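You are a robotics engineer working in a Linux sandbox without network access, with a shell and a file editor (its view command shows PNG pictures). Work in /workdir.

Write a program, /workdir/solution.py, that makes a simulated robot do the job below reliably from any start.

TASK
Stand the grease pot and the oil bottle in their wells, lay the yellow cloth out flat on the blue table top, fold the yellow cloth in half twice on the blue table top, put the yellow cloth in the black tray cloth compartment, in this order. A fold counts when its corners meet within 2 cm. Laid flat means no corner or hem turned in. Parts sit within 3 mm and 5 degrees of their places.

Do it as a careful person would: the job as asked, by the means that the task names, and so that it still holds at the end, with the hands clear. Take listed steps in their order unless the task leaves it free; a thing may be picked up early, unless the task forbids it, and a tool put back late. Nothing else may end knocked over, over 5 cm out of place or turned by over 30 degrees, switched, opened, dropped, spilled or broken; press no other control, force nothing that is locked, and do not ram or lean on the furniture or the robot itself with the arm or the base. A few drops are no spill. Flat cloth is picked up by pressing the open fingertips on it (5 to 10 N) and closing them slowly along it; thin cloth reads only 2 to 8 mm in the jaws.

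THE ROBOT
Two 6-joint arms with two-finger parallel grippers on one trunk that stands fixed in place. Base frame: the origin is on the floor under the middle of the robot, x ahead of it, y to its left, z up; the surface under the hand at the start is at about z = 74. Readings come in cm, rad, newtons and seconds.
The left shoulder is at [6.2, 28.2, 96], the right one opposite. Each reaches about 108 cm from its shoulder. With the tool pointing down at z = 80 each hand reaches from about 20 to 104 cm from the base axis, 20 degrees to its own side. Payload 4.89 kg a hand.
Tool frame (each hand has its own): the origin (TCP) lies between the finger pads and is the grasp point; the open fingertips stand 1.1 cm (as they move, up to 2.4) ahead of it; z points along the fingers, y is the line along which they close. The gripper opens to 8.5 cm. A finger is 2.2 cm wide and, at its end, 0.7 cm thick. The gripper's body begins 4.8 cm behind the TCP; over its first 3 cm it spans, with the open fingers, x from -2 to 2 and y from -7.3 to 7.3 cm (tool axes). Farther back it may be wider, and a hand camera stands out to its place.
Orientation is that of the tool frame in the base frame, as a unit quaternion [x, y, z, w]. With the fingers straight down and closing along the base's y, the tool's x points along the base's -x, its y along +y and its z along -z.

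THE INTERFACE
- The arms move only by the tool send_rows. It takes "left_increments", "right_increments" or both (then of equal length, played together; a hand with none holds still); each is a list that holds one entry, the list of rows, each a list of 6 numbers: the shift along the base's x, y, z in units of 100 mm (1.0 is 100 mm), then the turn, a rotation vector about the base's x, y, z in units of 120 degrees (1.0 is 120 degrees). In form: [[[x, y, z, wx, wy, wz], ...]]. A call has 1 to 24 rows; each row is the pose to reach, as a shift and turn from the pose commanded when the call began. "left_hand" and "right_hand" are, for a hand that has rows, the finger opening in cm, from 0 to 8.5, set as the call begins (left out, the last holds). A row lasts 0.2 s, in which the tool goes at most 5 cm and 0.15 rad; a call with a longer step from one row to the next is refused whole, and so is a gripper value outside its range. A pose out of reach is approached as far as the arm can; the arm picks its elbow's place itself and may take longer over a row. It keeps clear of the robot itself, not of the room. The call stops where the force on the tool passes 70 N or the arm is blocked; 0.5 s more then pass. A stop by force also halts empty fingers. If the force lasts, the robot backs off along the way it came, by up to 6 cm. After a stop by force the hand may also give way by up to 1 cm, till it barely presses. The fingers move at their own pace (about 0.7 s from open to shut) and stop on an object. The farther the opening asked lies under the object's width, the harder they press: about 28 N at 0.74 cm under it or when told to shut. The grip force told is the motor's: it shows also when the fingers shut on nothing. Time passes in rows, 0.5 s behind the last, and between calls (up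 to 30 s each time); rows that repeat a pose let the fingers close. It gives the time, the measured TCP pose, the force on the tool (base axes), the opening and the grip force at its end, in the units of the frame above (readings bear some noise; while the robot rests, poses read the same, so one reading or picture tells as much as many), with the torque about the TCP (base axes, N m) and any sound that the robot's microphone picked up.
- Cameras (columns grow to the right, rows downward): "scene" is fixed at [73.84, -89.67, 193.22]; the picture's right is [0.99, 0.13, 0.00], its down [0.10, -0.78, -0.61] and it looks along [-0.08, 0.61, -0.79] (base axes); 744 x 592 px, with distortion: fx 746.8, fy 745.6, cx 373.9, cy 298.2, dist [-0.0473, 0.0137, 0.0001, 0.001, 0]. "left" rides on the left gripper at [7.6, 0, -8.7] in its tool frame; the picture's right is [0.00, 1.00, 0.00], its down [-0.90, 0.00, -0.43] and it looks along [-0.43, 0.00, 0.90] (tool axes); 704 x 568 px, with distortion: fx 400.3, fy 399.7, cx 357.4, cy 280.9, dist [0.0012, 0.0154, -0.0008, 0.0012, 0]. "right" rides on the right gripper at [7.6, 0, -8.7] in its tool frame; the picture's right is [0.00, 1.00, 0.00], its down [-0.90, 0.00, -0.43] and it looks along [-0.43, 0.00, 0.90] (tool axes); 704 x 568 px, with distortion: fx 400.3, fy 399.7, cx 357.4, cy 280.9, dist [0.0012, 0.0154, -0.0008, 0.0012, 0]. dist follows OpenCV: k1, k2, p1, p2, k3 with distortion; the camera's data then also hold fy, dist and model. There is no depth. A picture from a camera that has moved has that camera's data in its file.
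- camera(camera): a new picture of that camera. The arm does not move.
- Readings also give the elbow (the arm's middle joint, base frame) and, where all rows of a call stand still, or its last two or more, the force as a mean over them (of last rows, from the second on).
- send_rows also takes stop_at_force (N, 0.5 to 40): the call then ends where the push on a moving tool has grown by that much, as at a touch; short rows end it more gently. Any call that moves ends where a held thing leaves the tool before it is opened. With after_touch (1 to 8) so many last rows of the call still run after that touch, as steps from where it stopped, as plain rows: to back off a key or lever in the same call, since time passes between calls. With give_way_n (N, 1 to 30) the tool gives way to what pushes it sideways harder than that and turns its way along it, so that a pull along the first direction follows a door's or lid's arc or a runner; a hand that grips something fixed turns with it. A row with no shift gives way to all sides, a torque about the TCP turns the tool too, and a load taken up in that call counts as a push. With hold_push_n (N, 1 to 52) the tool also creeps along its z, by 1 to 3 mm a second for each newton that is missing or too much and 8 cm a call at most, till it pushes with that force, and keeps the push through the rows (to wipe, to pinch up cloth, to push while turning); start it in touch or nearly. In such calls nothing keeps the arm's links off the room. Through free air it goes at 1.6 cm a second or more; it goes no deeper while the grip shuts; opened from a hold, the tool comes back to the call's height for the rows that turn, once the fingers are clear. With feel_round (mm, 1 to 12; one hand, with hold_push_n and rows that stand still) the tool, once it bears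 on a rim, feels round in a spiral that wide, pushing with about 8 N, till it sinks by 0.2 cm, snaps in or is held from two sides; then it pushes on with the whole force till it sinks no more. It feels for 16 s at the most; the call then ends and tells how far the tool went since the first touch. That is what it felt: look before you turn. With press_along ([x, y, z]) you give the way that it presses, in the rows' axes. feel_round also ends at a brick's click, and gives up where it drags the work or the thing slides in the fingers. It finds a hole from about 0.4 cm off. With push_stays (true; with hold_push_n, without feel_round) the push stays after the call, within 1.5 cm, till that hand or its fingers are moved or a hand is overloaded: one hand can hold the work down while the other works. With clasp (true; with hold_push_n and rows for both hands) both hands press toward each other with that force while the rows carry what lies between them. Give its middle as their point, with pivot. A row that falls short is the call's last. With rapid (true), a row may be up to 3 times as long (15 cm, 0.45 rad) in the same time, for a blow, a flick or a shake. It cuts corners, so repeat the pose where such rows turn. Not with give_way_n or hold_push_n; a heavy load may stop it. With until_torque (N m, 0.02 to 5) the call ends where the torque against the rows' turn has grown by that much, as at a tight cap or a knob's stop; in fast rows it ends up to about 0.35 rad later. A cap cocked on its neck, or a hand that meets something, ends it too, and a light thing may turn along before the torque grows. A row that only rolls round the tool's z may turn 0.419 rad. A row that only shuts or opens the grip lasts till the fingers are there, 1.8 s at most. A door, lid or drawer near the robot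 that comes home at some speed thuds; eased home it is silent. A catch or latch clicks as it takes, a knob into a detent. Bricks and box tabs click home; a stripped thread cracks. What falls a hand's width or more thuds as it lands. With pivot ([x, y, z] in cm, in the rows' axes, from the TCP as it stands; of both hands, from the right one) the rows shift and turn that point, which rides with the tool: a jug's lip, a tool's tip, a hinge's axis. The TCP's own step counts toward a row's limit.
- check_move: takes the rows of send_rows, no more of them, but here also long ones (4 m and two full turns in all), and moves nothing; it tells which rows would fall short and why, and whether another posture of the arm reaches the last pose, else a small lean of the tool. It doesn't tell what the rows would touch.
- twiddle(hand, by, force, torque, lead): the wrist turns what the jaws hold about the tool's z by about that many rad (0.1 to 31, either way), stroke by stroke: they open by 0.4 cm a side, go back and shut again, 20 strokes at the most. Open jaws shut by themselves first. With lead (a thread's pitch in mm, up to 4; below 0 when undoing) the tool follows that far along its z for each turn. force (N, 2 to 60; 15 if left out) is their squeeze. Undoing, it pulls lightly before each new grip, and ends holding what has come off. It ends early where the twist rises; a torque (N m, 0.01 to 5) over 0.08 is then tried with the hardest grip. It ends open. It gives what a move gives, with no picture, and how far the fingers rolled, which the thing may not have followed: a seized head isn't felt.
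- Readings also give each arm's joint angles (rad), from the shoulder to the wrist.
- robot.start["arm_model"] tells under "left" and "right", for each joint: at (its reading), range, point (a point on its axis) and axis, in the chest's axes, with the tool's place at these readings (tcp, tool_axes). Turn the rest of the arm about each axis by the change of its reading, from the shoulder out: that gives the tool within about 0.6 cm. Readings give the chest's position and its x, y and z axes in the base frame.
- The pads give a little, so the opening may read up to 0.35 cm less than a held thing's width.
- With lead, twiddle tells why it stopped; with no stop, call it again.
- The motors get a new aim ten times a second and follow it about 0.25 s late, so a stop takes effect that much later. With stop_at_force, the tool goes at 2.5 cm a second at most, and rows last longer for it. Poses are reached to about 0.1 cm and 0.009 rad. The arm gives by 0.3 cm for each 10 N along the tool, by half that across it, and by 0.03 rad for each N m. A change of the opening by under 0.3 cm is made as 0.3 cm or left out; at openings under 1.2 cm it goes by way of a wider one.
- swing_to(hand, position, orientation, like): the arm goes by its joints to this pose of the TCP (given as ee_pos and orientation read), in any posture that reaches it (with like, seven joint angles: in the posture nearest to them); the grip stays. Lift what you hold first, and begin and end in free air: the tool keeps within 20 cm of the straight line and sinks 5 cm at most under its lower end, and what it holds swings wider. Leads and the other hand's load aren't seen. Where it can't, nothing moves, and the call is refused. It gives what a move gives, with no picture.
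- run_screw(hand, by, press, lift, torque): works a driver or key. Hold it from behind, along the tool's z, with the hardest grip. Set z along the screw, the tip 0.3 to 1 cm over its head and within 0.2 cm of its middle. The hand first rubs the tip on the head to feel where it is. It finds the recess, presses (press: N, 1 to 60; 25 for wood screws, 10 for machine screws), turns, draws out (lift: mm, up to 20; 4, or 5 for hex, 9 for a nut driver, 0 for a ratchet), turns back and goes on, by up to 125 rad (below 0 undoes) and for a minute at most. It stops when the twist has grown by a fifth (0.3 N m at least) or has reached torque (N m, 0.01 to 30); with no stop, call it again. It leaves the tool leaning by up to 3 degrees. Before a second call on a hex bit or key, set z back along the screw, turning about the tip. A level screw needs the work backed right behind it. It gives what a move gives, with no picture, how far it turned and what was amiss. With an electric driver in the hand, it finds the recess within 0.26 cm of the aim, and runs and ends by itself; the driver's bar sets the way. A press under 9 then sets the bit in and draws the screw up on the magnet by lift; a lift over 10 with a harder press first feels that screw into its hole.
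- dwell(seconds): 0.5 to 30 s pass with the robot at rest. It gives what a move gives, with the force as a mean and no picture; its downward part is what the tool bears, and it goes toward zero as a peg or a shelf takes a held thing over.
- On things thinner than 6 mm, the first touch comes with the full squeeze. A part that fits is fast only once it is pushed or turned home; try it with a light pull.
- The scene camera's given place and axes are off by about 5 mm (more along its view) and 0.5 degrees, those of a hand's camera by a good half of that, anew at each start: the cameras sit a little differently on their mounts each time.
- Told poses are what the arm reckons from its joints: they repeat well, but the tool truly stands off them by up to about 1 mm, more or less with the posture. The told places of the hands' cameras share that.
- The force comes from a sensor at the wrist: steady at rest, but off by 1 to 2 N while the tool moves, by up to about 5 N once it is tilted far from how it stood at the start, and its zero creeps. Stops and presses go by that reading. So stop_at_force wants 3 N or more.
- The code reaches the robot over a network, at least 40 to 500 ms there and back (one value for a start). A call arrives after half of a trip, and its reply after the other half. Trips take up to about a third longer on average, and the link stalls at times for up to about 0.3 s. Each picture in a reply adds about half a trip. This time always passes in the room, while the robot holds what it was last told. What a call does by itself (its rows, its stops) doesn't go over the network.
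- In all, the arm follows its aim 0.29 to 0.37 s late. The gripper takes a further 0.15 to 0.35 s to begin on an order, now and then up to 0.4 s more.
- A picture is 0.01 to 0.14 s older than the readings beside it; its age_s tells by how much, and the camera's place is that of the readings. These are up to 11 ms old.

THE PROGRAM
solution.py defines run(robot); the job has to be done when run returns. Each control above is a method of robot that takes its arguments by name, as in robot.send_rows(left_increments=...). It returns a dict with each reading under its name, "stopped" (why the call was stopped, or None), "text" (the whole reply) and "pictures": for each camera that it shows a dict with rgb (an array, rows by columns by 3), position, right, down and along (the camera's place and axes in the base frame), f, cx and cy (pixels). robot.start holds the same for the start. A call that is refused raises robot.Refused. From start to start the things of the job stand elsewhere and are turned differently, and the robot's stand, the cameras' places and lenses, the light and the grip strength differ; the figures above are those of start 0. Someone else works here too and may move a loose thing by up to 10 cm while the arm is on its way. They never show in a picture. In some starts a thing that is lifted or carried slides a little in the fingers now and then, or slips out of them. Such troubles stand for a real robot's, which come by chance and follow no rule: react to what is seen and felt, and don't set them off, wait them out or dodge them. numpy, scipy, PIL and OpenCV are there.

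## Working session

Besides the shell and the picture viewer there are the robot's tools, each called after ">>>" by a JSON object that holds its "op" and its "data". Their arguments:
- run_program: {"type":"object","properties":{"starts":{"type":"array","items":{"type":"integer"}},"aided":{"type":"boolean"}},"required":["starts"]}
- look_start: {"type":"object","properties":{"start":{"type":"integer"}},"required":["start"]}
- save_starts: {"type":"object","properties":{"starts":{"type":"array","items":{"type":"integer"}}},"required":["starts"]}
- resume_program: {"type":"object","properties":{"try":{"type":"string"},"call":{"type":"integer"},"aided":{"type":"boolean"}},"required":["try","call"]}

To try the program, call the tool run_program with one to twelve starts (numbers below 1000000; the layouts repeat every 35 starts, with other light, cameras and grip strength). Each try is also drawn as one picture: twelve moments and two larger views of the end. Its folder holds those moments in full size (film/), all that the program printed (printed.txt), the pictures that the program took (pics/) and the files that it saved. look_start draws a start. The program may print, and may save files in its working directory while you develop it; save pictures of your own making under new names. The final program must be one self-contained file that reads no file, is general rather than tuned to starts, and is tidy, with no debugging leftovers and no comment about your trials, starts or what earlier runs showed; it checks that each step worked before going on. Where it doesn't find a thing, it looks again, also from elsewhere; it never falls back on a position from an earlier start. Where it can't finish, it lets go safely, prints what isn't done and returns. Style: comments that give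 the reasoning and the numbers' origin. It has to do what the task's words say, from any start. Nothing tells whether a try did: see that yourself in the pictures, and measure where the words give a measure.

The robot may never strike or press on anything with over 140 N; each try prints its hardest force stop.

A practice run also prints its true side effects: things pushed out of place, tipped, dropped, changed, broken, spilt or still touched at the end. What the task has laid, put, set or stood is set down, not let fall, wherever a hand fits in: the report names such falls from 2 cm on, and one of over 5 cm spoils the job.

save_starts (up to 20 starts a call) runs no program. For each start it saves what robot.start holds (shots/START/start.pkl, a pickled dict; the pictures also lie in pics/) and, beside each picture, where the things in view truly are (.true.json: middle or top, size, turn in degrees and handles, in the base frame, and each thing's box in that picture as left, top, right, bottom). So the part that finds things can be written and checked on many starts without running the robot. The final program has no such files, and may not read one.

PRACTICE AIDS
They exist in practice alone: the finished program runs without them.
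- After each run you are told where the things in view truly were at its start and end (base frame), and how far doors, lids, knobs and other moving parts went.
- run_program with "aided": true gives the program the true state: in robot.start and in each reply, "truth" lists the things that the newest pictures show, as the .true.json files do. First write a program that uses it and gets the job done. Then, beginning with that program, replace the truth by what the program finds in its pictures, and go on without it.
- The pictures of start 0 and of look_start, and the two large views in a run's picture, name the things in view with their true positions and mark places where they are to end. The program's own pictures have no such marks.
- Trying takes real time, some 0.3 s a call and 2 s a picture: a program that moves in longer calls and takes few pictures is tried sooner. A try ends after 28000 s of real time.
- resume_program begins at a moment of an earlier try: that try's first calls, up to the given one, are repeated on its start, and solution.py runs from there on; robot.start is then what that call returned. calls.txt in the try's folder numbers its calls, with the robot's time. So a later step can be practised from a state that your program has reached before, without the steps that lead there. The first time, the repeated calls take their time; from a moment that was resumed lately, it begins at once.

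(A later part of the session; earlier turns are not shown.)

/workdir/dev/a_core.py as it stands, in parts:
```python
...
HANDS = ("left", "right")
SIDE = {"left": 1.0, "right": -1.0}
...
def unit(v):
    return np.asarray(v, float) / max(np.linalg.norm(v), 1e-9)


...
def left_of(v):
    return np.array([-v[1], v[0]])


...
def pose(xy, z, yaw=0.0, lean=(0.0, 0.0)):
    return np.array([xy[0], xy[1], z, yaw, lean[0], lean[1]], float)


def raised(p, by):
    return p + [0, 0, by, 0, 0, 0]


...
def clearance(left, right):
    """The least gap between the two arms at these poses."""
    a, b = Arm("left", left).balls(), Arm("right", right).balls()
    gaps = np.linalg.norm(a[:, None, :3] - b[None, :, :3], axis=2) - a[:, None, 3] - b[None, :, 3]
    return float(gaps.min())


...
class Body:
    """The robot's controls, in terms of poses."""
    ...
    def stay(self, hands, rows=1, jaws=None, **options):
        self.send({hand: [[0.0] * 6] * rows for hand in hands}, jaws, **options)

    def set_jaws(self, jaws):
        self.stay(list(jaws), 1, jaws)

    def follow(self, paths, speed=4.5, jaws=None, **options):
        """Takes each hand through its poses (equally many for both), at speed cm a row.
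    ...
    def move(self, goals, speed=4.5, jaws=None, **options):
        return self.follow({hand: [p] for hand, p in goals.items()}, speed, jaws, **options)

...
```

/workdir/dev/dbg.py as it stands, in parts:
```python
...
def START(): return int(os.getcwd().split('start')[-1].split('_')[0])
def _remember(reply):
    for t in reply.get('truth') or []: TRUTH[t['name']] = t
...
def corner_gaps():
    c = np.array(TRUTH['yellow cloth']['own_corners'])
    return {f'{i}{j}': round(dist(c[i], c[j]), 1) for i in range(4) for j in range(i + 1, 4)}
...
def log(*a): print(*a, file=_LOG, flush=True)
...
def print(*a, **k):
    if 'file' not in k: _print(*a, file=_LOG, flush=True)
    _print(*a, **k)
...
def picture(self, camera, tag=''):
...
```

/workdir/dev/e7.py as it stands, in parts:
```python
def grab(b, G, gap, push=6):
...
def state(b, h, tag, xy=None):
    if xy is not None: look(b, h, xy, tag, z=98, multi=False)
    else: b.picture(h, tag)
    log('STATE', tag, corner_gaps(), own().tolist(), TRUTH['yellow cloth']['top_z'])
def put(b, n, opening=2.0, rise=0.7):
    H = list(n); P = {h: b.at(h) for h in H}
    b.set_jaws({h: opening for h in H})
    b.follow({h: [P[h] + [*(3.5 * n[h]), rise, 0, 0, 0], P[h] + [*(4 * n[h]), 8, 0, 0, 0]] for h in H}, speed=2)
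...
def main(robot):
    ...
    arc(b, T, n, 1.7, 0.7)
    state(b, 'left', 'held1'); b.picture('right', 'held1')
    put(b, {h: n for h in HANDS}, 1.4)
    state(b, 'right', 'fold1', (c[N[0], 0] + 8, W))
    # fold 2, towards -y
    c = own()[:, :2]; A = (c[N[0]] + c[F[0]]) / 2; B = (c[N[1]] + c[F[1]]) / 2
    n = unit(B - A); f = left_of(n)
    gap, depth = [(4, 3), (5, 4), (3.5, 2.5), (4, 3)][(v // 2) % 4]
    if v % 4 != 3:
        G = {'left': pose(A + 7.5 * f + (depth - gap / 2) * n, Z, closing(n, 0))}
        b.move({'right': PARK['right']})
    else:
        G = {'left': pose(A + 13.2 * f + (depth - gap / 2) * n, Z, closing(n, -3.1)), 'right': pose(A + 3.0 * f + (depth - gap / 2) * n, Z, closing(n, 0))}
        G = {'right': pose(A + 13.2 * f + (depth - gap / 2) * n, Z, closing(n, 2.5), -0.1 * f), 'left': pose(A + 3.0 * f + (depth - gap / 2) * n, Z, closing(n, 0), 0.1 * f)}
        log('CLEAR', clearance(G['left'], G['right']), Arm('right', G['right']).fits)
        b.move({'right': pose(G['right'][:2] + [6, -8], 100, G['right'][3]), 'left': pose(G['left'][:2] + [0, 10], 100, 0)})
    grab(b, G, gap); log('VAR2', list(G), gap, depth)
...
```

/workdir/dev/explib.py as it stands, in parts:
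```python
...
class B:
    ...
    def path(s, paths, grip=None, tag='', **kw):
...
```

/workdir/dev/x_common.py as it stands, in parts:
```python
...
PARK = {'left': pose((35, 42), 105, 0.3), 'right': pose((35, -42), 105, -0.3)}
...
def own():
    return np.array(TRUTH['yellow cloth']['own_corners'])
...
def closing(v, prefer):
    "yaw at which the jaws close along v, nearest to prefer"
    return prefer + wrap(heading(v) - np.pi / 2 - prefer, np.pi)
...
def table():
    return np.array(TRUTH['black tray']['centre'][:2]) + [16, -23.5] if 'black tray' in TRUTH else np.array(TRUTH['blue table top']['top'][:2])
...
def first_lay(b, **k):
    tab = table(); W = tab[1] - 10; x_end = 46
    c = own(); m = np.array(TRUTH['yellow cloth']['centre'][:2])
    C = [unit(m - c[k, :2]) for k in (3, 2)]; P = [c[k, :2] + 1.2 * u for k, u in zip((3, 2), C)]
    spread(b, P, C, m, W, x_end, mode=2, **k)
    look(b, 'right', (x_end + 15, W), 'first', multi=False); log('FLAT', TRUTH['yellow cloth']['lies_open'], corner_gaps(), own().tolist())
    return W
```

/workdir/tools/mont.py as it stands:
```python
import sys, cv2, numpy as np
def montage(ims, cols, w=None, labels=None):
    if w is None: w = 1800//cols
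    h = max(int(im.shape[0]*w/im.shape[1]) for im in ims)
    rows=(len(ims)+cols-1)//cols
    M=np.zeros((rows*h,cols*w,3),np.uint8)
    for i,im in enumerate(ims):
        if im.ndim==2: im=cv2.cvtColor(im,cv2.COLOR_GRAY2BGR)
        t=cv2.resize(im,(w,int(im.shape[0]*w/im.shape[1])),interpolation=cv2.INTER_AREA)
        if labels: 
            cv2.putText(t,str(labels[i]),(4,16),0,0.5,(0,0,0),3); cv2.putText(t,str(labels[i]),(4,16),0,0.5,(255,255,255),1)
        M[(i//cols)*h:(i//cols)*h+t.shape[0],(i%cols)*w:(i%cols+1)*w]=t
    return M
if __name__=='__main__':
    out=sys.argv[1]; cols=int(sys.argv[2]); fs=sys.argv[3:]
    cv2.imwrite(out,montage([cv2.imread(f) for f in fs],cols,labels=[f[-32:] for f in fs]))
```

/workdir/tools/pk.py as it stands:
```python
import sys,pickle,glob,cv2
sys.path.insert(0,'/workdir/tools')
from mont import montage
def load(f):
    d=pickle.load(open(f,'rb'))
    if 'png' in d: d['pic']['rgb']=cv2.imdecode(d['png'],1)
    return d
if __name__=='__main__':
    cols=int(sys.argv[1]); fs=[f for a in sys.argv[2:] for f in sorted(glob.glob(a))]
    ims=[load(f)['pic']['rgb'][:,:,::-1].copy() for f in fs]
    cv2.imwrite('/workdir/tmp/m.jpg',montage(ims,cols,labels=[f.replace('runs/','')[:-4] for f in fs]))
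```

```bash
cd /workdir && sed -i 's/if v % 4 != 3:/if True:/' dev/e7.py && cat dev/a_core.py dev/dbg.py dev/x_common.py dev/e7.py > solution.py; python3 tools/mock.py 113 | tail -1; python3 - <<'EOF'
exec(open('/workdir/dev/a_core.py').read())
for d in (8,10,12,14):
    print(d,[ (l,round(clearance(pose((55,-10+d/2),74,-1.57,(0,-l)),pose((55,-10-d/2),74,1.57,(0,l))),1)) for l in (0,0.1,0.2,0.3)])
    print(d,[ (l,round(clearance(pose((52-d/2,0),74,0,(l,0)),pose((52+d/2,0),74,3.14,(-l,0))),1),round(clearance(pose((52+d/2,0),74,-3.14,(-l,0)),pose((52-d/2,0),74,0,(l,0))),1)) for l in (0,0.1,0.2,0.3)])
EOF
```

```text
mock ok
8 [(0, -2.0), (0.1, 1.5), (0.2, 3.9), (0.3, 6.4)]
8 [(0, -6.1, -6.1), (0.1, -3.8, -3.8), (0.2, -0.2, -0.2), (0.3, 4.5, 4.5)]
10 [(0, 0.0), (0.1, 3.5), (0.2, 5.9), (0.3, 8.4)]
10 [(0, -5.3, -5.3), (0.1, -2.8, -2.8), (0.2, 1.4, 1.4), (0.3, 6.4, 6.4)]
12 [(0, 2.0), (0.1, 5.5), (0.2, 7.9), (0.3, 10.4)]
12 [(0, -4.4, -4.4), (0.1, -1.4, -1.4), (0.2, 3.1, 3.1), (0.3, 8.2, 8.2)]
14 [(0, 4.0), (0.1, 7.5), (0.2, 9.9), (0.3, 12.4)]
14 [(0, -3.6, -3.6), (0.1, 0.1, 0.1), (0.2, 4.9, 4.9), (0.3, 10.1, 10.1)]
```

>>> {"op": "run_program", "data": {"starts": [8,43,78,113,148,183,218,253], "aided": true}}

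```text
start 8: the program ran to its end; ended at 102 s after 62 calls; force stops 0; side effects: none; picture: runs/011_start8/film.png
truly, at the start (base frame, cm): grease pot middle [80.8, 28.7, 76.7], turned -154.0 degrees; oil bottle middle [78.1, 16.1, 78.2], turned 113.0 degrees; yellow cloth middle [65.0, -6.3, 76.1], its own corners [[70.3, -15.7, 75.8], [66.1, -4.8, 74.1], [67.4, 5.9, 74.5], [52.6, -9.9, 74.1]], 25% lying open; blue table top top [64.8, -1.3, 74.0], turned 90.0 degrees; black tray cloth compartment top [52.0, 22.2, 74.4], turned 90.0 degrees; brown carton right bottom flap middle [38.3, 75.0, 74.5], turned to -0.0 degrees (shut 90.0, open 0.0); brown carton back bottom flap middle [37.9, 78.0, 75.1], turned to 0.0 degrees (shut 90.0, open 0.0); red tape gun middle [50.2, 54.4, 76.9], turned 10.0 degrees; brown carton back wall middle [46.8, 78.0, 75.1], turned to 178.0 degrees (shut 90.0, open 0.0); brown carton back top flap middle [55.7, 78.0, 75.1], turned to 0.0 degrees (shut 90.0, open 0.0); order label middle [69.3, 72.0, 81.5], turned -90.0 degrees; brown carton front bottom flap middle [37.9, 94.0, 74.2], turned to 0.0 degrees (shut 90.0, open 0.0); brown carton left bottom flap middle [38.3, 97.0, 74.8], turned to 0.0 degrees (shut 90.0, open 0.0); copper choke middle [66.5, -48.5, 75.8], turned -90.0 degrees; copper choke middle [59.5, -48.5, 75.8], turned -90.0 degrees; thumb nut middle [74.0, -48.5, 76.3], turned -90.0 degrees
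truly, at the end (base frame, cm): grease pot middle [80.8, 28.7, 76.7], turned -154.0 degrees; oil bottle middle [78.1, 16.1, 78.2], turned 113.0 degrees; yellow cloth middle [53.7, 22.5, 75.3], its own corners [[46.4, 16.6, 75.1], [49.7, 19.6, 74.7], [48.0, 26.1, 75.1], [50.0, 11.8, 77.1]], 29% lying open; blue table top top [64.8, -1.3, 74.0], turned 90.0 degrees; black tray cloth compartment top [52.0, 22.2, 74.4], turned 90.0 degrees; black tray middle [48.8, 22.2, 75.5], turned -90.0 degrees; copper choke middle [59.5, -48.5, 75.8], turned -90.0 degrees; red tape gun middle [50.2, 54.4, 76.9], turned 10.0 degrees; brush clip middle [59.5, -54.7, 75.5], turned -90.0 degrees; motor bearing middle [59.5, -61.0, 75.3], turned -90.0 degrees
truly, parts that move: brown carton right bottom flap turns from 90 (shut) to 0 (open) degrees: -0 at the start, -0 to -0 on the way, -0 at the end; brown carton back bottom flap turns from 90 (shut) to 0 (open) degrees: 0 at the start, 0 to 0 on the way, 0 at the end; brown carton back wall turns from 90 (shut) to 0 (open) degrees: 178 at the start, 178 to 178 on the way, 178 at the end; brown carton back top flap turns from 90 (shut) to 0 (open) degrees: 0 at the start, 0 to 0 on the way, 0 at the end; brown carton front bottom flap turns from 90 (shut) to 0 (open) degrees: 0 at the start, 0 to 0 on the way, 0 at the end; brown carton left bottom flap turns from 90 (shut) to 0 (open) degrees: 0 at the start, 0 to 0 on the way, 0 at the end
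0 {'01': 4.5, '02': 9.6, '03': 6.3, '12': 6.7, '13': 8.2, '23': 14.6}

start 43: the program ran to its end; ended at 125 s after 64 calls; force stops 0; side effects: none; picture: runs/011_start43/film.png
truly, at the start (base frame, cm): grease pot middle [80.8, 28.7, 76.7], turned -154.0 degrees; oil bottle middle [78.1, 16.1, 78.2], turned 113.0 degrees; yellow cloth middle [65.0, -6.3, 76.1], its own corners [[70.3, -15.7, 75.8], [66.1, -4.8, 74.1], [67.4, 5.9, 74.5], [52.6, -9.9, 74.1]], 25% lying open; blue table top top [64.8, -1.3, 74.0], turned 90.0 degrees; black tray cloth compartment top [52.0, 22.2, 74.4], turned 90.0 degrees; black tray middle [48.8, 22.2, 75.5], turned -90.0 degrees; red tape gun middle [50.2, 54.4, 76.9], turned 10.0 degrees
truly, at the end (base frame, cm): grease pot middle [80.8, 28.7, 76.7], turned -154.0 degrees; oil bottle middle [78.1, 16.1, 78.2], turned 113.0 degrees; yellow cloth middle [52.0, 25.3, 75.9], its own corners [[60.2, 17.0, 75.9], [62.9, 17.6, 76.6], [46.1, 27.1, 74.5], [50.7, 28.2, 74.8]], 24% lying open; blue table top top [64.8, -1.3, 74.0], turned 90.0 degrees; black tray cloth compartment top [52.0, 22.2, 74.4], turned 90.0 degrees; black tray middle [48.8, 22.2, 75.5], turned -90.0 degrees; red tape gun middle [50.2, 54.4, 76.9], turned 10.0 degrees; copper choke middle [59.5, -48.5, 75.8], turned -90.0 degrees; brush clip middle [59.5, -54.7, 75.5], turned -90.0 degrees; motor bearing middle [59.5, -61.0, 75.3], turned -90.0 degrees
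1 {'01': 2.9, '02': 17.4, '03': 14.7, '12': 19.4, '13': 16.3, '23': 4.7}

start 78: the program ran to its end; ended at 104 s after 62 calls; force stops 0; side effects: none; picture: runs/011_start78/film.png
truly, at the start (base frame, cm): grease pot middle [80.8, 28.7, 76.7], turned -154.0 degrees; oil bottle middle [78.1, 16.1, 78.2], turned 113.0 degrees; yellow cloth middle [65.0, -6.2, 76.1], its own corners [[70.4, -15.7, 75.8], [66.1, -4.8, 74.1], [67.4, 5.9, 74.5], [52.6, -9.9, 74.1]], 25% lying open; blue table top top [64.8, -1.3, 74.0], turned 90.0 degrees; black tray cloth compartment top [52.0, 22.2, 74.4], turned 90.0 degrees; black tray middle [48.8, 22.2, 75.5], turned -90.0 degrees; red tape gun middle [50.2, 54.4, 76.9], turned 10.0 degrees
truly, at the end (base frame, cm): grease pot middle [80.8, 28.7, 76.7], turned -154.0 degrees; oil bottle middle [78.1, 16.1, 78.2], turned 113.0 degrees; yellow cloth middle [53.0, 28.0, 77.3], its own corners [[58.5, 26.9, 74.5], [57.8, 29.0, 74.5], [60.6, 29.0, 74.5], [57.2, 26.4, 74.5]], 14% lying open; blue table top top [64.8, -1.3, 74.0], turned 90.0 degrees; black tray cloth compartment top [52.0, 22.2, 74.4], turned 90.0 degrees; black tray middle [48.8, 22.2, 75.5], turned -90.0 degrees; copper choke middle [59.5, -48.5, 75.8], turned -90.0 degrees; red tape gun middle [50.2, 54.4, 76.9], turned 10.0 degrees; brush clip middle [59.5, -54.7, 75.5], turned -90.0 degrees; motor bearing middle [59.5, -61.0, 75.3], turned -90.0 degrees
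2 {'01': 2.2, '02': 3.0, '03': 1.4, '12': 2.8, '13': 2.7, '23': 4.3}

start 113: the program ran to its end; ended at 141 s after 64 calls; force stops 0; side effects: none; picture: runs/011_start113/film.png
truly, at the start (base frame, cm): grease pot middle [80.8, 28.7, 76.7], turned -154.0 degrees; oil bottle middle [78.1, 16.1, 78.2], turned 113.0 degrees; yellow cloth middle [65.0, -6.3, 76.1], its own corners [[70.3, -15.7, 75.8], [66.1, -4.8, 74.1], [67.4, 5.9, 74.5], [52.6, -9.9, 74.1]], 25% lying open; blue table top top [64.8, -1.3, 74.0], turned 90.0 degrees; black tray cloth compartment top [52.0, 22.2, 74.4], turned 90.0 degrees; red tape gun middle [50.2, 54.4, 76.9], turned 10.0 degrees; black tray middle [48.8, 22.2, 75.5], turned -90.0 degrees; order label middle [69.3, 72.0, 81.5], turned -90.0 degrees; copper choke middle [59.5, -48.5, 75.8], turned -90.0 degrees
truly, at the end (base frame, cm): grease pot middle [80.8, 28.7, 76.7], turned -154.0 degrees; oil bottle middle [78.1, 16.1, 78.2], turned 113.0 degrees; yellow cloth middle [51.4, 23.5, 75.5], its own corners [[49.9, 20.4, 74.6], [55.7, 19.2, 74.5], [53.2, 17.2, 74.7], [50.5, 14.4, 74.5]], 24% lying open; blue table top top [64.8, -1.3, 74.0], turned 90.0 degrees; black tray cloth compartment top [52.1, 22.2, 74.4], turned 90.0 degrees; black tray middle [48.8, 22.2, 75.5], turned -90.0 degrees; copper choke middle [59.5, -48.5, 75.8], turned -90.0 degrees; red tape gun middle [50.2, 54.4, 76.9], turned 10.0 degrees; brush clip middle [59.5, -54.7, 75.5], turned -90.0 degrees; motor bearing middle [59.5, -61.0, 75.3], turned -90.0 degrees
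3 {'01': 5.9, '02': 4.6, '03': 6.0, '12': 3.2, '13': 7.1, '23': 3.9}

start 148: the program ran to its end; ended at 113 s after 67 calls; force stops 0; side effects: none; picture: runs/011_start148/film.png
truly, at the start (base frame, cm): grease pot middle [80.8, 28.7, 76.7], turned -154.0 degrees; oil bottle middle [78.1, 16.1, 78.2], turned 113.0 degrees; yellow cloth middle [65.0, -6.3, 76.1], its own corners [[70.3, -15.7, 75.8], [66.1, -4.8, 74.1], [67.4, 5.9, 74.5], [52.6, -9.9, 74.1]], 25% lying open; blue table top top [64.8, -1.3, 74.0], turned 90.0 degrees; black tray cloth compartment top [52.0, 22.2, 74.4], turned 90.0 degrees; black tray middle [48.8, 22.2, 75.5], turned -90.0 degrees; red tape gun middle [50.2, 54.4, 76.9], turned 10.0 degrees
truly, at the end (base frame, cm): grease pot middle [80.8, 28.7, 76.7], turned -154.0 degrees; oil bottle middle [78.1, 16.1, 78.2], turned 113.0 degrees; yellow cloth middle [51.7, 24.6, 76.0], its own corners [[62.1, 17.0, 74.5], [61.8, 18.0, 77.8], [43.0, 27.4, 74.5], [41.2, 21.6, 75.1]], 25% lying open; blue table top top [64.8, -1.3, 74.0], turned 90.0 degrees; black tray cloth compartment top [52.0, 22.2, 74.4], turned 90.0 degrees; black tray middle [48.8, 22.2, 75.5], turned -90.0 degrees; copper choke middle [59.5, -48.5, 75.8], turned -90.0 degrees; red tape gun middle [50.2, 54.4, 76.9], turned 10.0 degrees; brush clip middle [59.5, -54.7, 75.5], turned -90.0 degrees; motor bearing middle [59.5, -61.0, 75.3], turned -90.0 degrees
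4 {'01': 3.5, '02': 21.7, '03': 21.4, '12': 21.3, '13': 21.1, '23': 6.1}

start 183: the program ran to its end; ended at 142 s after 69 calls; force stops 0; side effects: none; picture: runs/011_start183/film.png
truly, at the start (base frame, cm): grease pot middle [80.8, 28.7, 76.7], turned -154.0 degrees; oil bottle middle [78.1, 16.1, 78.2], turned 113.0 degrees; yellow cloth middle [65.0, -6.3, 76.1], its own corners [[70.3, -15.7, 75.8], [66.1, -4.8, 74.1], [67.4, 5.9, 74.5], [52.6, -9.9, 74.1]], 25% lying open; blue table top top [64.8, -1.3, 74.0], turned 90.0 degrees; black tray cloth compartment top [52.0, 22.2, 74.4], turned 90.0 degrees; black tray middle [48.8, 22.2, 75.5], turned -90.0 degrees; red tape gun middle [50.2, 54.4, 76.9], turned 10.0 degrees; copper choke middle [59.5, -48.5, 75.8], turned -90.0 degrees
truly, at the end (base frame, cm): grease pot middle [80.8, 28.7, 76.7], turned -154.0 degrees; oil bottle middle [78.1, 16.1, 78.2], turned 113.0 degrees; yellow cloth middle [52.4, 26.1, 76.7], its own corners [[45.5, 14.3, 74.5], [47.4, 26.2, 74.8], [57.3, 24.2, 74.6], [56.5, 29.3, 75.2]], 23% lying open; blue table top top [64.8, -1.3, 74.0], turned 90.0 degrees; black tray cloth compartment top [52.0, 22.2, 74.4], turned 90.0 degrees; black tray middle [48.8, 22.2, 75.5], turned -90.0 degrees; red tape gun middle [50.2, 54.4, 76.9], turned 10.0 degrees; copper choke middle [59.5, -48.5, 75.8], turned -90.0 degrees; brush clip middle [59.5, -54.7, 75.5], turned -90.0 degrees; motor bearing middle [59.5, -61.0, 75.3], turned -90.0 degrees
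5 {'01': 12.1, '02': 15.4, '03': 18.6, '12': 10.1, '13': 9.6, '23': 5.2}

start 218: the program ran to its end; ended at 108 s after 67 calls; force stops 0; side effects: none; picture: runs/011_start218/film.png
truly, at the start (base frame, cm): grease pot middle [80.8, 28.7, 76.7], turned -154.0 degrees; oil bottle middle [78.1, 16.1, 78.2], turned 113.0 degrees; yellow cloth middle [65.0, -6.3, 76.1], its own corners [[70.3, -15.7, 75.8], [66.1, -4.8, 74.1], [67.4, 5.9, 74.5], [52.6, -9.9, 74.1]], 25% lying open; blue table top top [64.8, -1.3, 74.0], turned 90.0 degrees; black tray cloth compartment top [52.0, 22.2, 74.4], turned 90.0 degrees; red tape gun middle [50.2, 54.4, 76.9], turned 10.0 degrees; copper choke middle [66.5, -48.5, 75.8], turned -90.0 degrees; copper choke middle [59.5, -48.5, 75.8], turned -90.0 degrees; thumb nut middle [74.0, -48.5, 76.3], turned -90.0 degrees; order label middle [69.3, 72.0, 81.5], turned -90.0 degrees; black tray middle [48.8, 22.2, 75.5], turned -90.0 degrees; motor brush middle [66.5, -54.7, 75.7], turned -90.0 degrees; thumb nut middle [74.0, -54.5, 76.3], turned -90.0 degrees; brush clip middle [59.5, -54.7, 75.5], turned -90.0 degrees; label feeder middle [71.9, 72.0, 77.7], turned -90.0 degrees
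truly, at the end (base frame, cm): grease pot middle [80.8, 28.7, 76.7], turned -154.0 degrees; oil bottle middle [78.1, 16.1, 78.2], turned 113.0 degrees; yellow cloth middle [50.7, 23.1, 75.8], its own corners [[52.0, 17.9, 74.5], [55.1, 17.6, 74.5], [58.3, 14.2, 74.5], [54.0, 26.4, 76.0]], 23% lying open; blue table top top [64.8, -1.3, 74.0], turned 90.0 degrees; black tray cloth compartment top [52.1, 22.2, 74.4], turned 90.0 degrees; black tray middle [48.8, 22.2, 75.5], turned -90.0 degrees; red tape gun middle [50.2, 54.4, 76.9], turned 10.0 degrees; copper choke middle [59.5, -48.5, 75.8], turned -90.0 degrees; brush clip middle [59.5, -54.7, 75.5], turned -90.0 degrees; motor bearing middle [59.5, -61.0, 75.3], turned -90.0 degrees
6 {'01': 3.1, '02': 7.3, '03': 8.9, '12': 4.7, '13': 9.0, '23': 13.0}

start 253: the program ran to its end; ended at 141 s after 69 calls; force stops 0; side effects: none; picture: runs/011_start253/film.png
truly, at the start (base frame, cm): grease pot middle [80.8, 28.7, 76.7], turned -154.0 degrees; oil bottle middle [78.1, 16.1, 78.2], turned 113.0 degrees; yellow cloth middle [65.0, -6.3, 76.1], its own corners [[70.3, -15.7, 75.8], [66.1, -4.8, 74.1], [67.4, 5.9, 74.5], [52.6, -9.9, 74.1]], 25% lying open; blue table top top [64.8, -1.3, 74.0], turned 90.0 degrees; black tray cloth compartment top [52.0, 22.2, 74.4], turned 90.0 degrees; red tape gun middle [50.2, 54.4, 76.9], turned 10.0 degrees; black tray middle [48.8, 22.2, 75.5], turned -90.0 degrees; order label middle [69.3, 72.0, 81.5], turned -90.0 degrees; label feeder middle [71.9, 72.0, 77.7], turned -90.0 degrees; copper choke middle [59.5, -48.5, 75.8], turned -90.0 degrees
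truly, at the end (base frame, cm): grease pot middle [80.8, 28.7, 76.7], turned -154.0 degrees; oil bottle middle [78.1, 16.1, 78.2], turned 113.0 degrees; yellow cloth middle [52.2, 20.0, 75.5], its own corners [[44.9, 14.0, 74.9], [45.4, 20.1, 77.2], [42.5, 27.2, 74.5], [49.8, 5.2, 74.1]], 37% lying open; blue table top top [64.8, -1.3, 74.0], turned 90.0 degrees; black tray cloth compartment top [52.0, 22.2, 74.4], turned 90.0 degrees; black tray middle [48.8, 22.2, 75.5], turned -90.0 degrees; copper choke middle [59.5, -48.5, 75.8], turned -90.0 degrees; red tape gun middle [50.2, 54.4, 76.9], turned 10.0 degrees; brush clip middle [59.5, -54.7, 75.5], turned -90.0 degrees; motor bearing middle [59.5, -61.0, 75.3], turned -90.0 degrees
7 {'01': 6.5, '02': 13.4, '03': 10.1, '12': 8.1, '13': 15.8, '23': 23.2}
```

```bash
cd /workdir && cat > tools/rows.py <<'EOF'
"rows.py RUN tag... : one row per start, one column per picture tag"
import sys,glob,cv2,numpy as np
sys.path.insert(0,'/workdir/tools')
from pk import *
run=sys.argv[1]; tags=sys.argv[2:]
ds=sorted(glob.glob(f'/workdir/runs/{run}*'),key=lambda d:int(d.split('start')[-1].split('_')[0]))
ims=[];lab=[]
for t in tags:
    for d in ds:
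        f=sorted(glob.glob(f'{d}/p*{t}.pkl'))
        im=load(f[-1])['pic']['rgb'][:,:,::-1].copy() if f else np.zeros((568,704,3),np.uint8)
        ims.append(im[:420,110:600] if im.shape[0]==568 else im[100:520,150:640]); lab.append(d.split('start')[-1]+' '+t)
cv2.imwrite('/workdir/tmp/m.jpg',montage(ims,len(ds),w=min(450,1920//len(ds)),labels=lab))
EOF
python3 tools/rows.py 011 right_first0 right_held1 right_fold10 left_held2 left_fold20 scene_hang left_end0; for s in 8 43 78 113 148 183 218 253; do echo $s; grep -h "^VAR0\|^FLAT\|^WAIT\|^REL\|^VAR1\|^STATE fold" runs/011_start$s/log.txt | sed "s/{'01.*}//; s/, /,/g" | cut -c1-150; done
```

```text
8
VAR0 {'lean': 0,'height': 0.4,'press': False}
REL [[75.1,-29.5,74.1],[75.9,1.4,75.2],[44.9,3.7,74.3],[44.6,-26.5,74.1]]
FLAT 0.98  [[75.1,-29.5,74.1],[75.9,1.4,75.2],[44.9,3.7,74.3],[44.6,-26.5,74.1]]
VAR1 3.2 2.5 0 3.5 0
STATE fold1  [[47.1,-26.3,76.0],[46.4,3.3,75.1],[46.0,3.4,74.3],[45.5,-27.4,74.1]] 76.0
STATE fold2  [[46.2,-25.3,76.3],[49.3,-25.8,74.8],[42.5,-8.1,74.3],[45.6,-26.8,74.1]] 77.9
43
VAR0 {'lean': -0.3,'height': 0.6,'press': False}
REL [[74.7,-29.6,74.1],[75.9,1.4,75.3],[45.2,4.0,74.2],[44.6,-26.4,74.1]]
FLAT 0.98  [[74.7,-29.6,74.1],[75.9,1.4,75.3],[45.2,4.0,74.2],[44.6,-26.4,74.1]]
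WAITED [[74.7,-29.6,74.1],[75.9,1.4,75.3],[45.2,4.0,74.2],[44.6,-26.4,74.1]]
VAR1 3.2 2.5 0 4.5 0
STATE fold1  [[44.6,-26.3,76.1],[46.2,3.7,74.9],[46.0,3.6,74.3],[45.3,-27.3,74.1]] 76.1
STATE fold2  [[44.2,-25.5,75.6],[48.4,-26.3,74.8],[42.0,-7.9,74.4],[45.2,-26.7,74.1]] 77.7
78
VAR0 {'lean': 0.3,'height': 0.6,'press': False}
REL [[75.1,-29.3,74.2],[75.9,1.8,75.2],[45.0,4.0,74.2],[44.7,-26.0,74.1]]
FLAT 0.98  [[75.1,-29.3,74.2],[75.9,1.8,75.2],[45.0,4.0,74.2],[44.7,-26.0,74.1]]
VAR1 3.2 2.5 0 5.5 0
STATE fold1  [[44.0,-26.2,75.7],[46.4,1.2,74.3],[45.6,3.5,74.1],[45.9,-26.8,74.1]] 76.4
STATE fold2  [[44.0,-25.3,75.1],[47.3,-26.0,76.9],[45.1,-21.9,76.1],[46.0,-26.4,74.1]] 77.0
113
VAR0 {'lean': 0,'height': 1.2,'press': False}
REL [[75.1,-29.3,74.1],[76.0,1.6,75.1],[44.9,4.0,74.2],[44.6,-26.6,74.1]]
FLAT 0.98  [[75.1,-29.3,74.1],[76.0,1.6,75.1],[44.9,4.0,74.2],[44.6,-26.6,74.1]]
WAITED [[75.1,-29.3,74.1],[76.0,1.6,75.1],[44.9,4.0,74.2],[44.6,-26.6,74.1]]
VAR1 3.2 2.5 0 7.0 0
STATE fold1  [[44.3,-25.5,75.5],[46.7,4.1,74.2],[46.2,3.9,74.2],[45.2,-27.0,74.1]] 75.7
STATE fold2  [[44.1,-24.9,74.6],[47.9,-25.5,75.6],[40.7,-6.8,74.3],[45.2,-25.9,74.1]] 76.9
148
VAR0 {'lean': 0,'height': 0.4,'press': True}
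REL [[75.1,-29.8,74.1],[75.9,1.2,75.3],[45.0,3.4,74.5],[44.6,-26.8,74.1]]
FLAT 0.98  [[75.1,-29.8,74.1],[75.9,1.2,75.3],[45.0,3.4,74.4],[43.8,-27.2,74.1]]
VAR1 3.2 2.5 0 4.5 0
STATE fold1  [[44.6,-26.4,74.8],[46.5,3.4,74.9],[46.3,3.4,74.5],[45.2,-27.5,74.1]] 75.6
STATE fold2  [[44.8,-25.7,74.6],[49.1,-26.7,74.9],[42.4,-8.8,74.1],[45.3,-26.8,74.1]] 78.0
183
VAR0 {'lean': -0.3,'height': 0.6,'press': True}
REL [[75.0,-29.6,74.2],[75.8,1.3,75.3],[45.0,3.8,74.3],[44.5,-26.7,74.1]]
FLAT 0.98  [[75.0,-29.6,74.2],[75.8,1.3,75.3],[45.0,3.8,74.3],[43.6,-27.0,74.1]]
WAITED [[75.0,-29.6,74.2],[75.8,1.3,75.3],[45.0,3.8,74.3],[43.6,-27.0,74.1]]
VAR1 3.2 2.5 0 5.5 0
STATE fold1  [[43.6,-26.8,75.5],[45.7,3.3,74.5],[45.4,3.2,74.1],[45.0,-27.7,74.1]] 75.9
STATE fold2  [[43.6,-26.1,75.4],[48.1,-26.7,75.2],[41.5,-8.6,74.2],[45.2,-27.1,74.1]] 77.6
218
VAR0 {'lean': 0.3,'height': 0.6,'press': True}
REL [[75.0,-29.5,74.2],[75.9,1.4,75.3],[44.9,3.8,74.2],[44.6,-26.6,74.1]]
FLAT 0.99  [[75.0,-29.5,74.2],[75.9,1.4,75.3],[44.9,3.8,74.2],[43.6,-26.9,74.1]]
VAR1 3.2 2.5 0 7.0 0
STATE fold1  [[44.5,-25.7,75.1],[46.8,4.1,74.3],[46.5,4.0,74.2],[44.8,-26.9,74.1]] 75.8
STATE fold2  [[44.1,-24.6,75.0],[44.5,-25.5,75.6],[44.1,-24.5,76.0],[44.9,-25.9,74.1]] 76.1
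253
VAR0 {'lean': 0,'height': 1.2,'press': True}
REL [[75.1,-29.4,74.1],[75.8,1.5,75.2],[44.9,3.8,74.2],[44.5,-26.7,74.1]]
FLAT 0.98  [[75.0,-29.4,74.1],[75.8,1.5,75.2],[44.8,3.8,74.3],[43.7,-27.1,74.1]]
WAITED [[75.0,-29.4,74.1],[75.8,1.5,75.2],[44.8,3.8,74.3],[43.7,-27.1,74.1]]
VAR1 3.2 2.5 0 3.5 0
STATE fold1  [[45.7,-27.4,76.0],[46.6,1.4,74.3],[45.8,3.2,74.1],[45.2,-27.9,74.1]] 76.1
STATE fold2  [[45.6,-26.7,76.0],[48.5,-23.0,75.7],[48.1,-23.8,75.5],[45.3,-27.3,74.1]] 79.8
```

View /workdir/tmp/m.jpg

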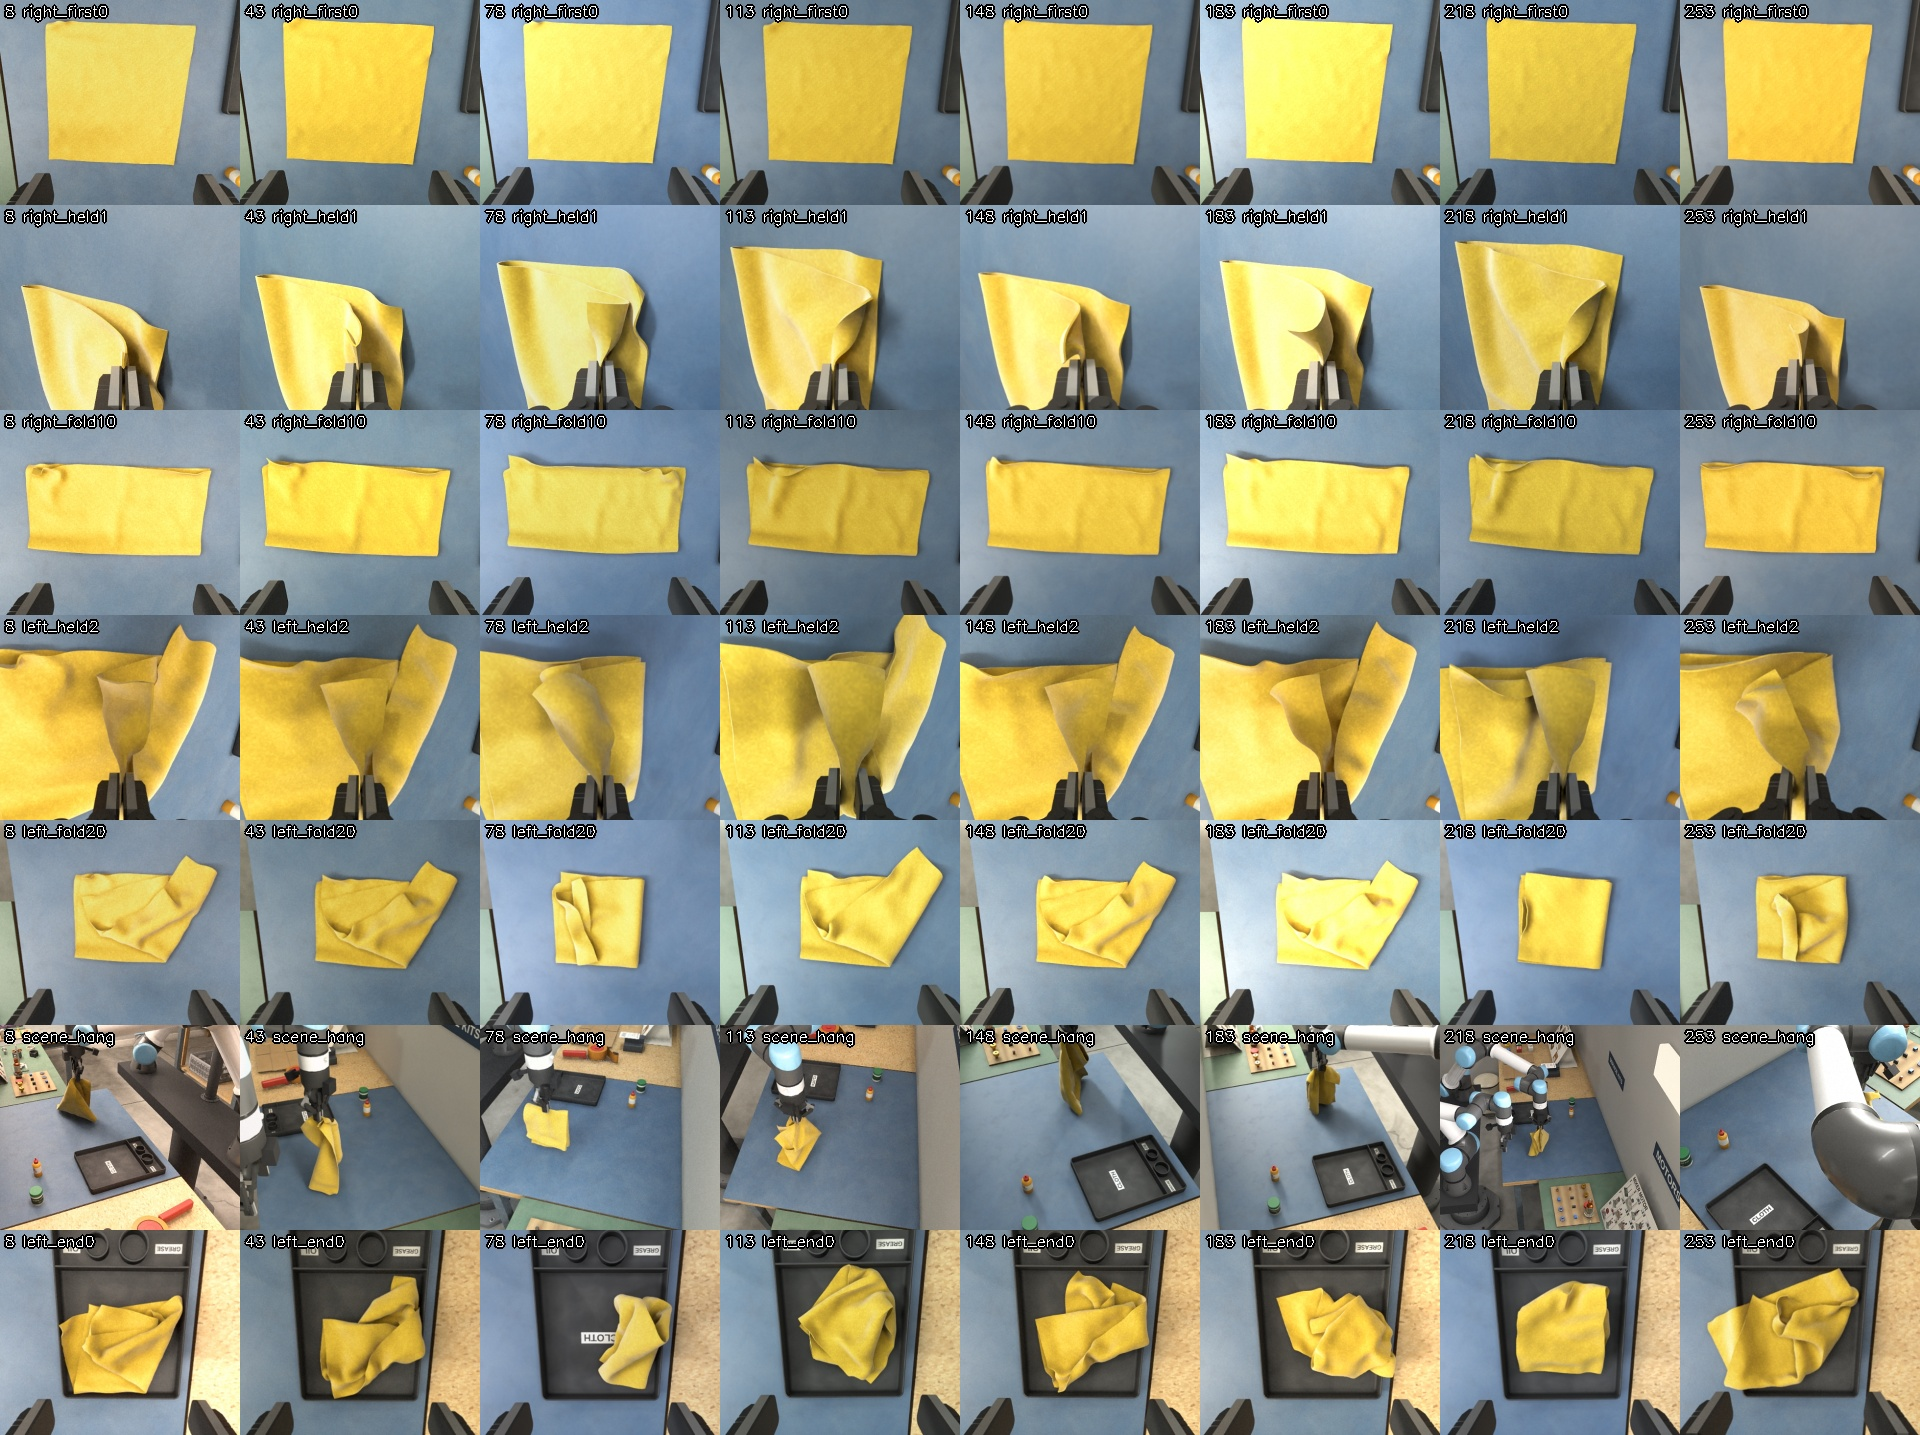

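```bash
cd /workdir && sed -n '1,/^def arc/p' dev/e7.py | sed '$d' >> dev/x_common.py && cat >> dev/x_common.py <<'EOF'
def run(robot):
    try: main(robot)
    except Exception:
        import traceback; log(traceback.format_exc()); print('EXC', traceback.format_exc()[-120:])
def frame():
    c = own()[:, :2]; o = np.argsort(c[:, 0])
    return sorted(o[:2], key=lambda k: -c[k, 1]), sorted(o[2:], key=lambda k: -c[k, 1])
EOF
cat > dev/e8.py <<'EOF'
def drape(b, E, d, L, lean, height, floor=Z, run=7, tag='', over=2.5):
    "E: hand -> end place; the cloth hangs L under the tips"
    P = {h: b.at(h) for h in E}
    def at(back, z, l): return {h: pose(E[h] - back * d, floor + z, P[h][3], -l * d) for h in E}
    b.move({h: pose(P[h][:2], Z + L + over, P[h][3]) for h in E}, speed=1.5)
    b.picture('scene', 'hang' + tag); log('STATE hang' + tag, own().tolist() if 'yellow cloth' in TRUTH else '')
    b.move(at(L + run, L + over, 0), speed=2); b.stay(list(E), 3)
    Q = [at(L + run - 2, L - 0.3, 0), at(L + run * 0.2, L - 2.5, 0.1 * lean), at(0.4 * L, 0.45 * L, 0.7 * lean), at(1.5, height + 1.2, lean), at(0, height, lean)]
    b.follow({h: [q[h] for q in Q] for h in E}, speed=1.5)
def main(robot):
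    b = Body(robot); _remember(robot.start); v = (START() // 35) % 8
    W = first_lay(b, lean=0, height=0.6, press=True)
    gap, side = [(3, 1.8), (4, 1.8), (3, 4), (4, 4), (5, 2.5), (3.5, 6), (3.5, 3), (3.5, 7.5)][v]
    N, F = frame(); c = own()[:, :2]
    M = [(c[a] + c[f]) / 2 for a, f in zip(N, F)]; e = unit(M[0] - M[1]); n = left_of(e)
    G = {h: pose(m - SIDE[h] * side * e, Z, closing(n, -SIDE[h] * 1.57)) for h, m in zip(HANDS, M)}
    grab(b, G, gap); log('VAR1', gap, side); state(b, 'left', 'pinched1')
    E = {h: G[h][:2] + 10 * n for h in HANDS}
    drape(b, E, n, 15.7 - gap / 2, 0.7, 1.5, tag='1')
    put(b, {h: n for h in HANDS}, 1.4)
    state(b, 'right', 'fold1', (57, W))
    # fold 2
    c = own()[:, :2]; A = (c[N[0]] + c[F[0]]) / 2; B = (c[N[1]] + c[F[1]]) / 2
    d = unit(A - B); f = left_of(d)
    gap, push, off = [(4, 6, 7), (6, 6, 7), (8, 6, 7), (6, 12, 7), (4, 12, 7), (6, 6, 5), (5, 9, 5.5), (8, 12, 6)][v]
    b.move({'right': PARK['right']})
    G = {'left': pose((A + B) / 2 + off * f, Z, closing(d, 0))}
    grab(b, G, gap, push); log('VAR2', gap, push, off); state(b, 'left', 'pinched2')
    L = 15.7 - gap / 2; lean = [0.7, 0][v % 2]
    drape(b, {'left': G['left'][:2] + 10 * d}, d, L, lean, 1.8 if lean else 1.0, tag='2')
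    R = b.at('left'); state(b, 'left', 'held2')
    if lean: put(b, {'left': d}, 1.8)
    else: b.set_jaws({'left': 2.0}); b.move({'left': raised(R, 8)})
    state(b, 'left', 'fold2', R[:2] - 6 * d)
    # into the tray
    comp = table() + [-12.8, 23.5]; g2 = 5
    grab(b, {'left': pose(R[:2] + (gap / 2 - 1.8) * d, Z, R[3])}, g2); state(b, 'left', 'pinched3')
    drape(b, {'left': comp + (6.0) * d}, d, 13.5, 0.6, 2.0, floor=Z + 0.4, run=4, tag='3', over=5)
    state(b, 'left', 'held3')
    put(b, {'left': d * 0.7}, 2.0, 2.0)
    state(b, 'left', 'end', comp)
    print(v, corner_gaps())
EOF
cat dev/a_core.py dev/dbg.py dev/x_common.py dev/e8.py > solution.py; for s in 8 43; do python3 tools/mock.py $s 2>&1 | tail -2; done; grep -h "^GRAB" runs/011_start{8,43,78,113,148,183,218,253}/log.txt | paste - - -
```

```text
0 {'01': 31.0, '02': 43.9, '03': 31.0, '12': 31.0, '13': 43.9, '23': 31.2}
mock ok
1 {'01': 31.0, '02': 43.9, '03': 31.0, '12': 31.0, '13': 43.9, '23': 31.2}
mock ok
GRAB [(0.24, 43.0), (0.17, 43.1)]	GRAB [(0.24, 43.1)]	GRAB [(0.31, 42.4)]
GRAB [(0.23, 24.0), (0.23, 24.0)]	GRAB [(0.23, 23.5)]	GRAB [(0.33, 23.2)]
GRAB [(0.19, 37.6), (0.24, 37.6)]	GRAB [(0.36, 15.1)]	GRAB [(0.43, 37.6)]
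GRAB [(0.22, 22.7), (0.22, 23.0)]	GRAB [(1.0, 19.4)]	GRAB [(0.33, 23.1)]
GRAB [(0.25, 23.6), (0.2, 23.9)]	GRAB [(0.25, 24.2)]	GRAB [(0.75, 4.4)]
GRAB [(0.24, 31.7), (0.24, 32.0)]	GRAB [(0.24, 31.7)]	GRAB [(0.27, 31.9)]
GRAB [(0.24, 43.9), (0.24, 44.2)]	GRAB [(0.45, 43.4)]	GRAB [(0.4, 43.6)]
GRAB [(0.24, 38.6), (0.24, 38.8)]	GRAB [(0.84, 38.4)]	GRAB [(0.07, 39.2)]
```

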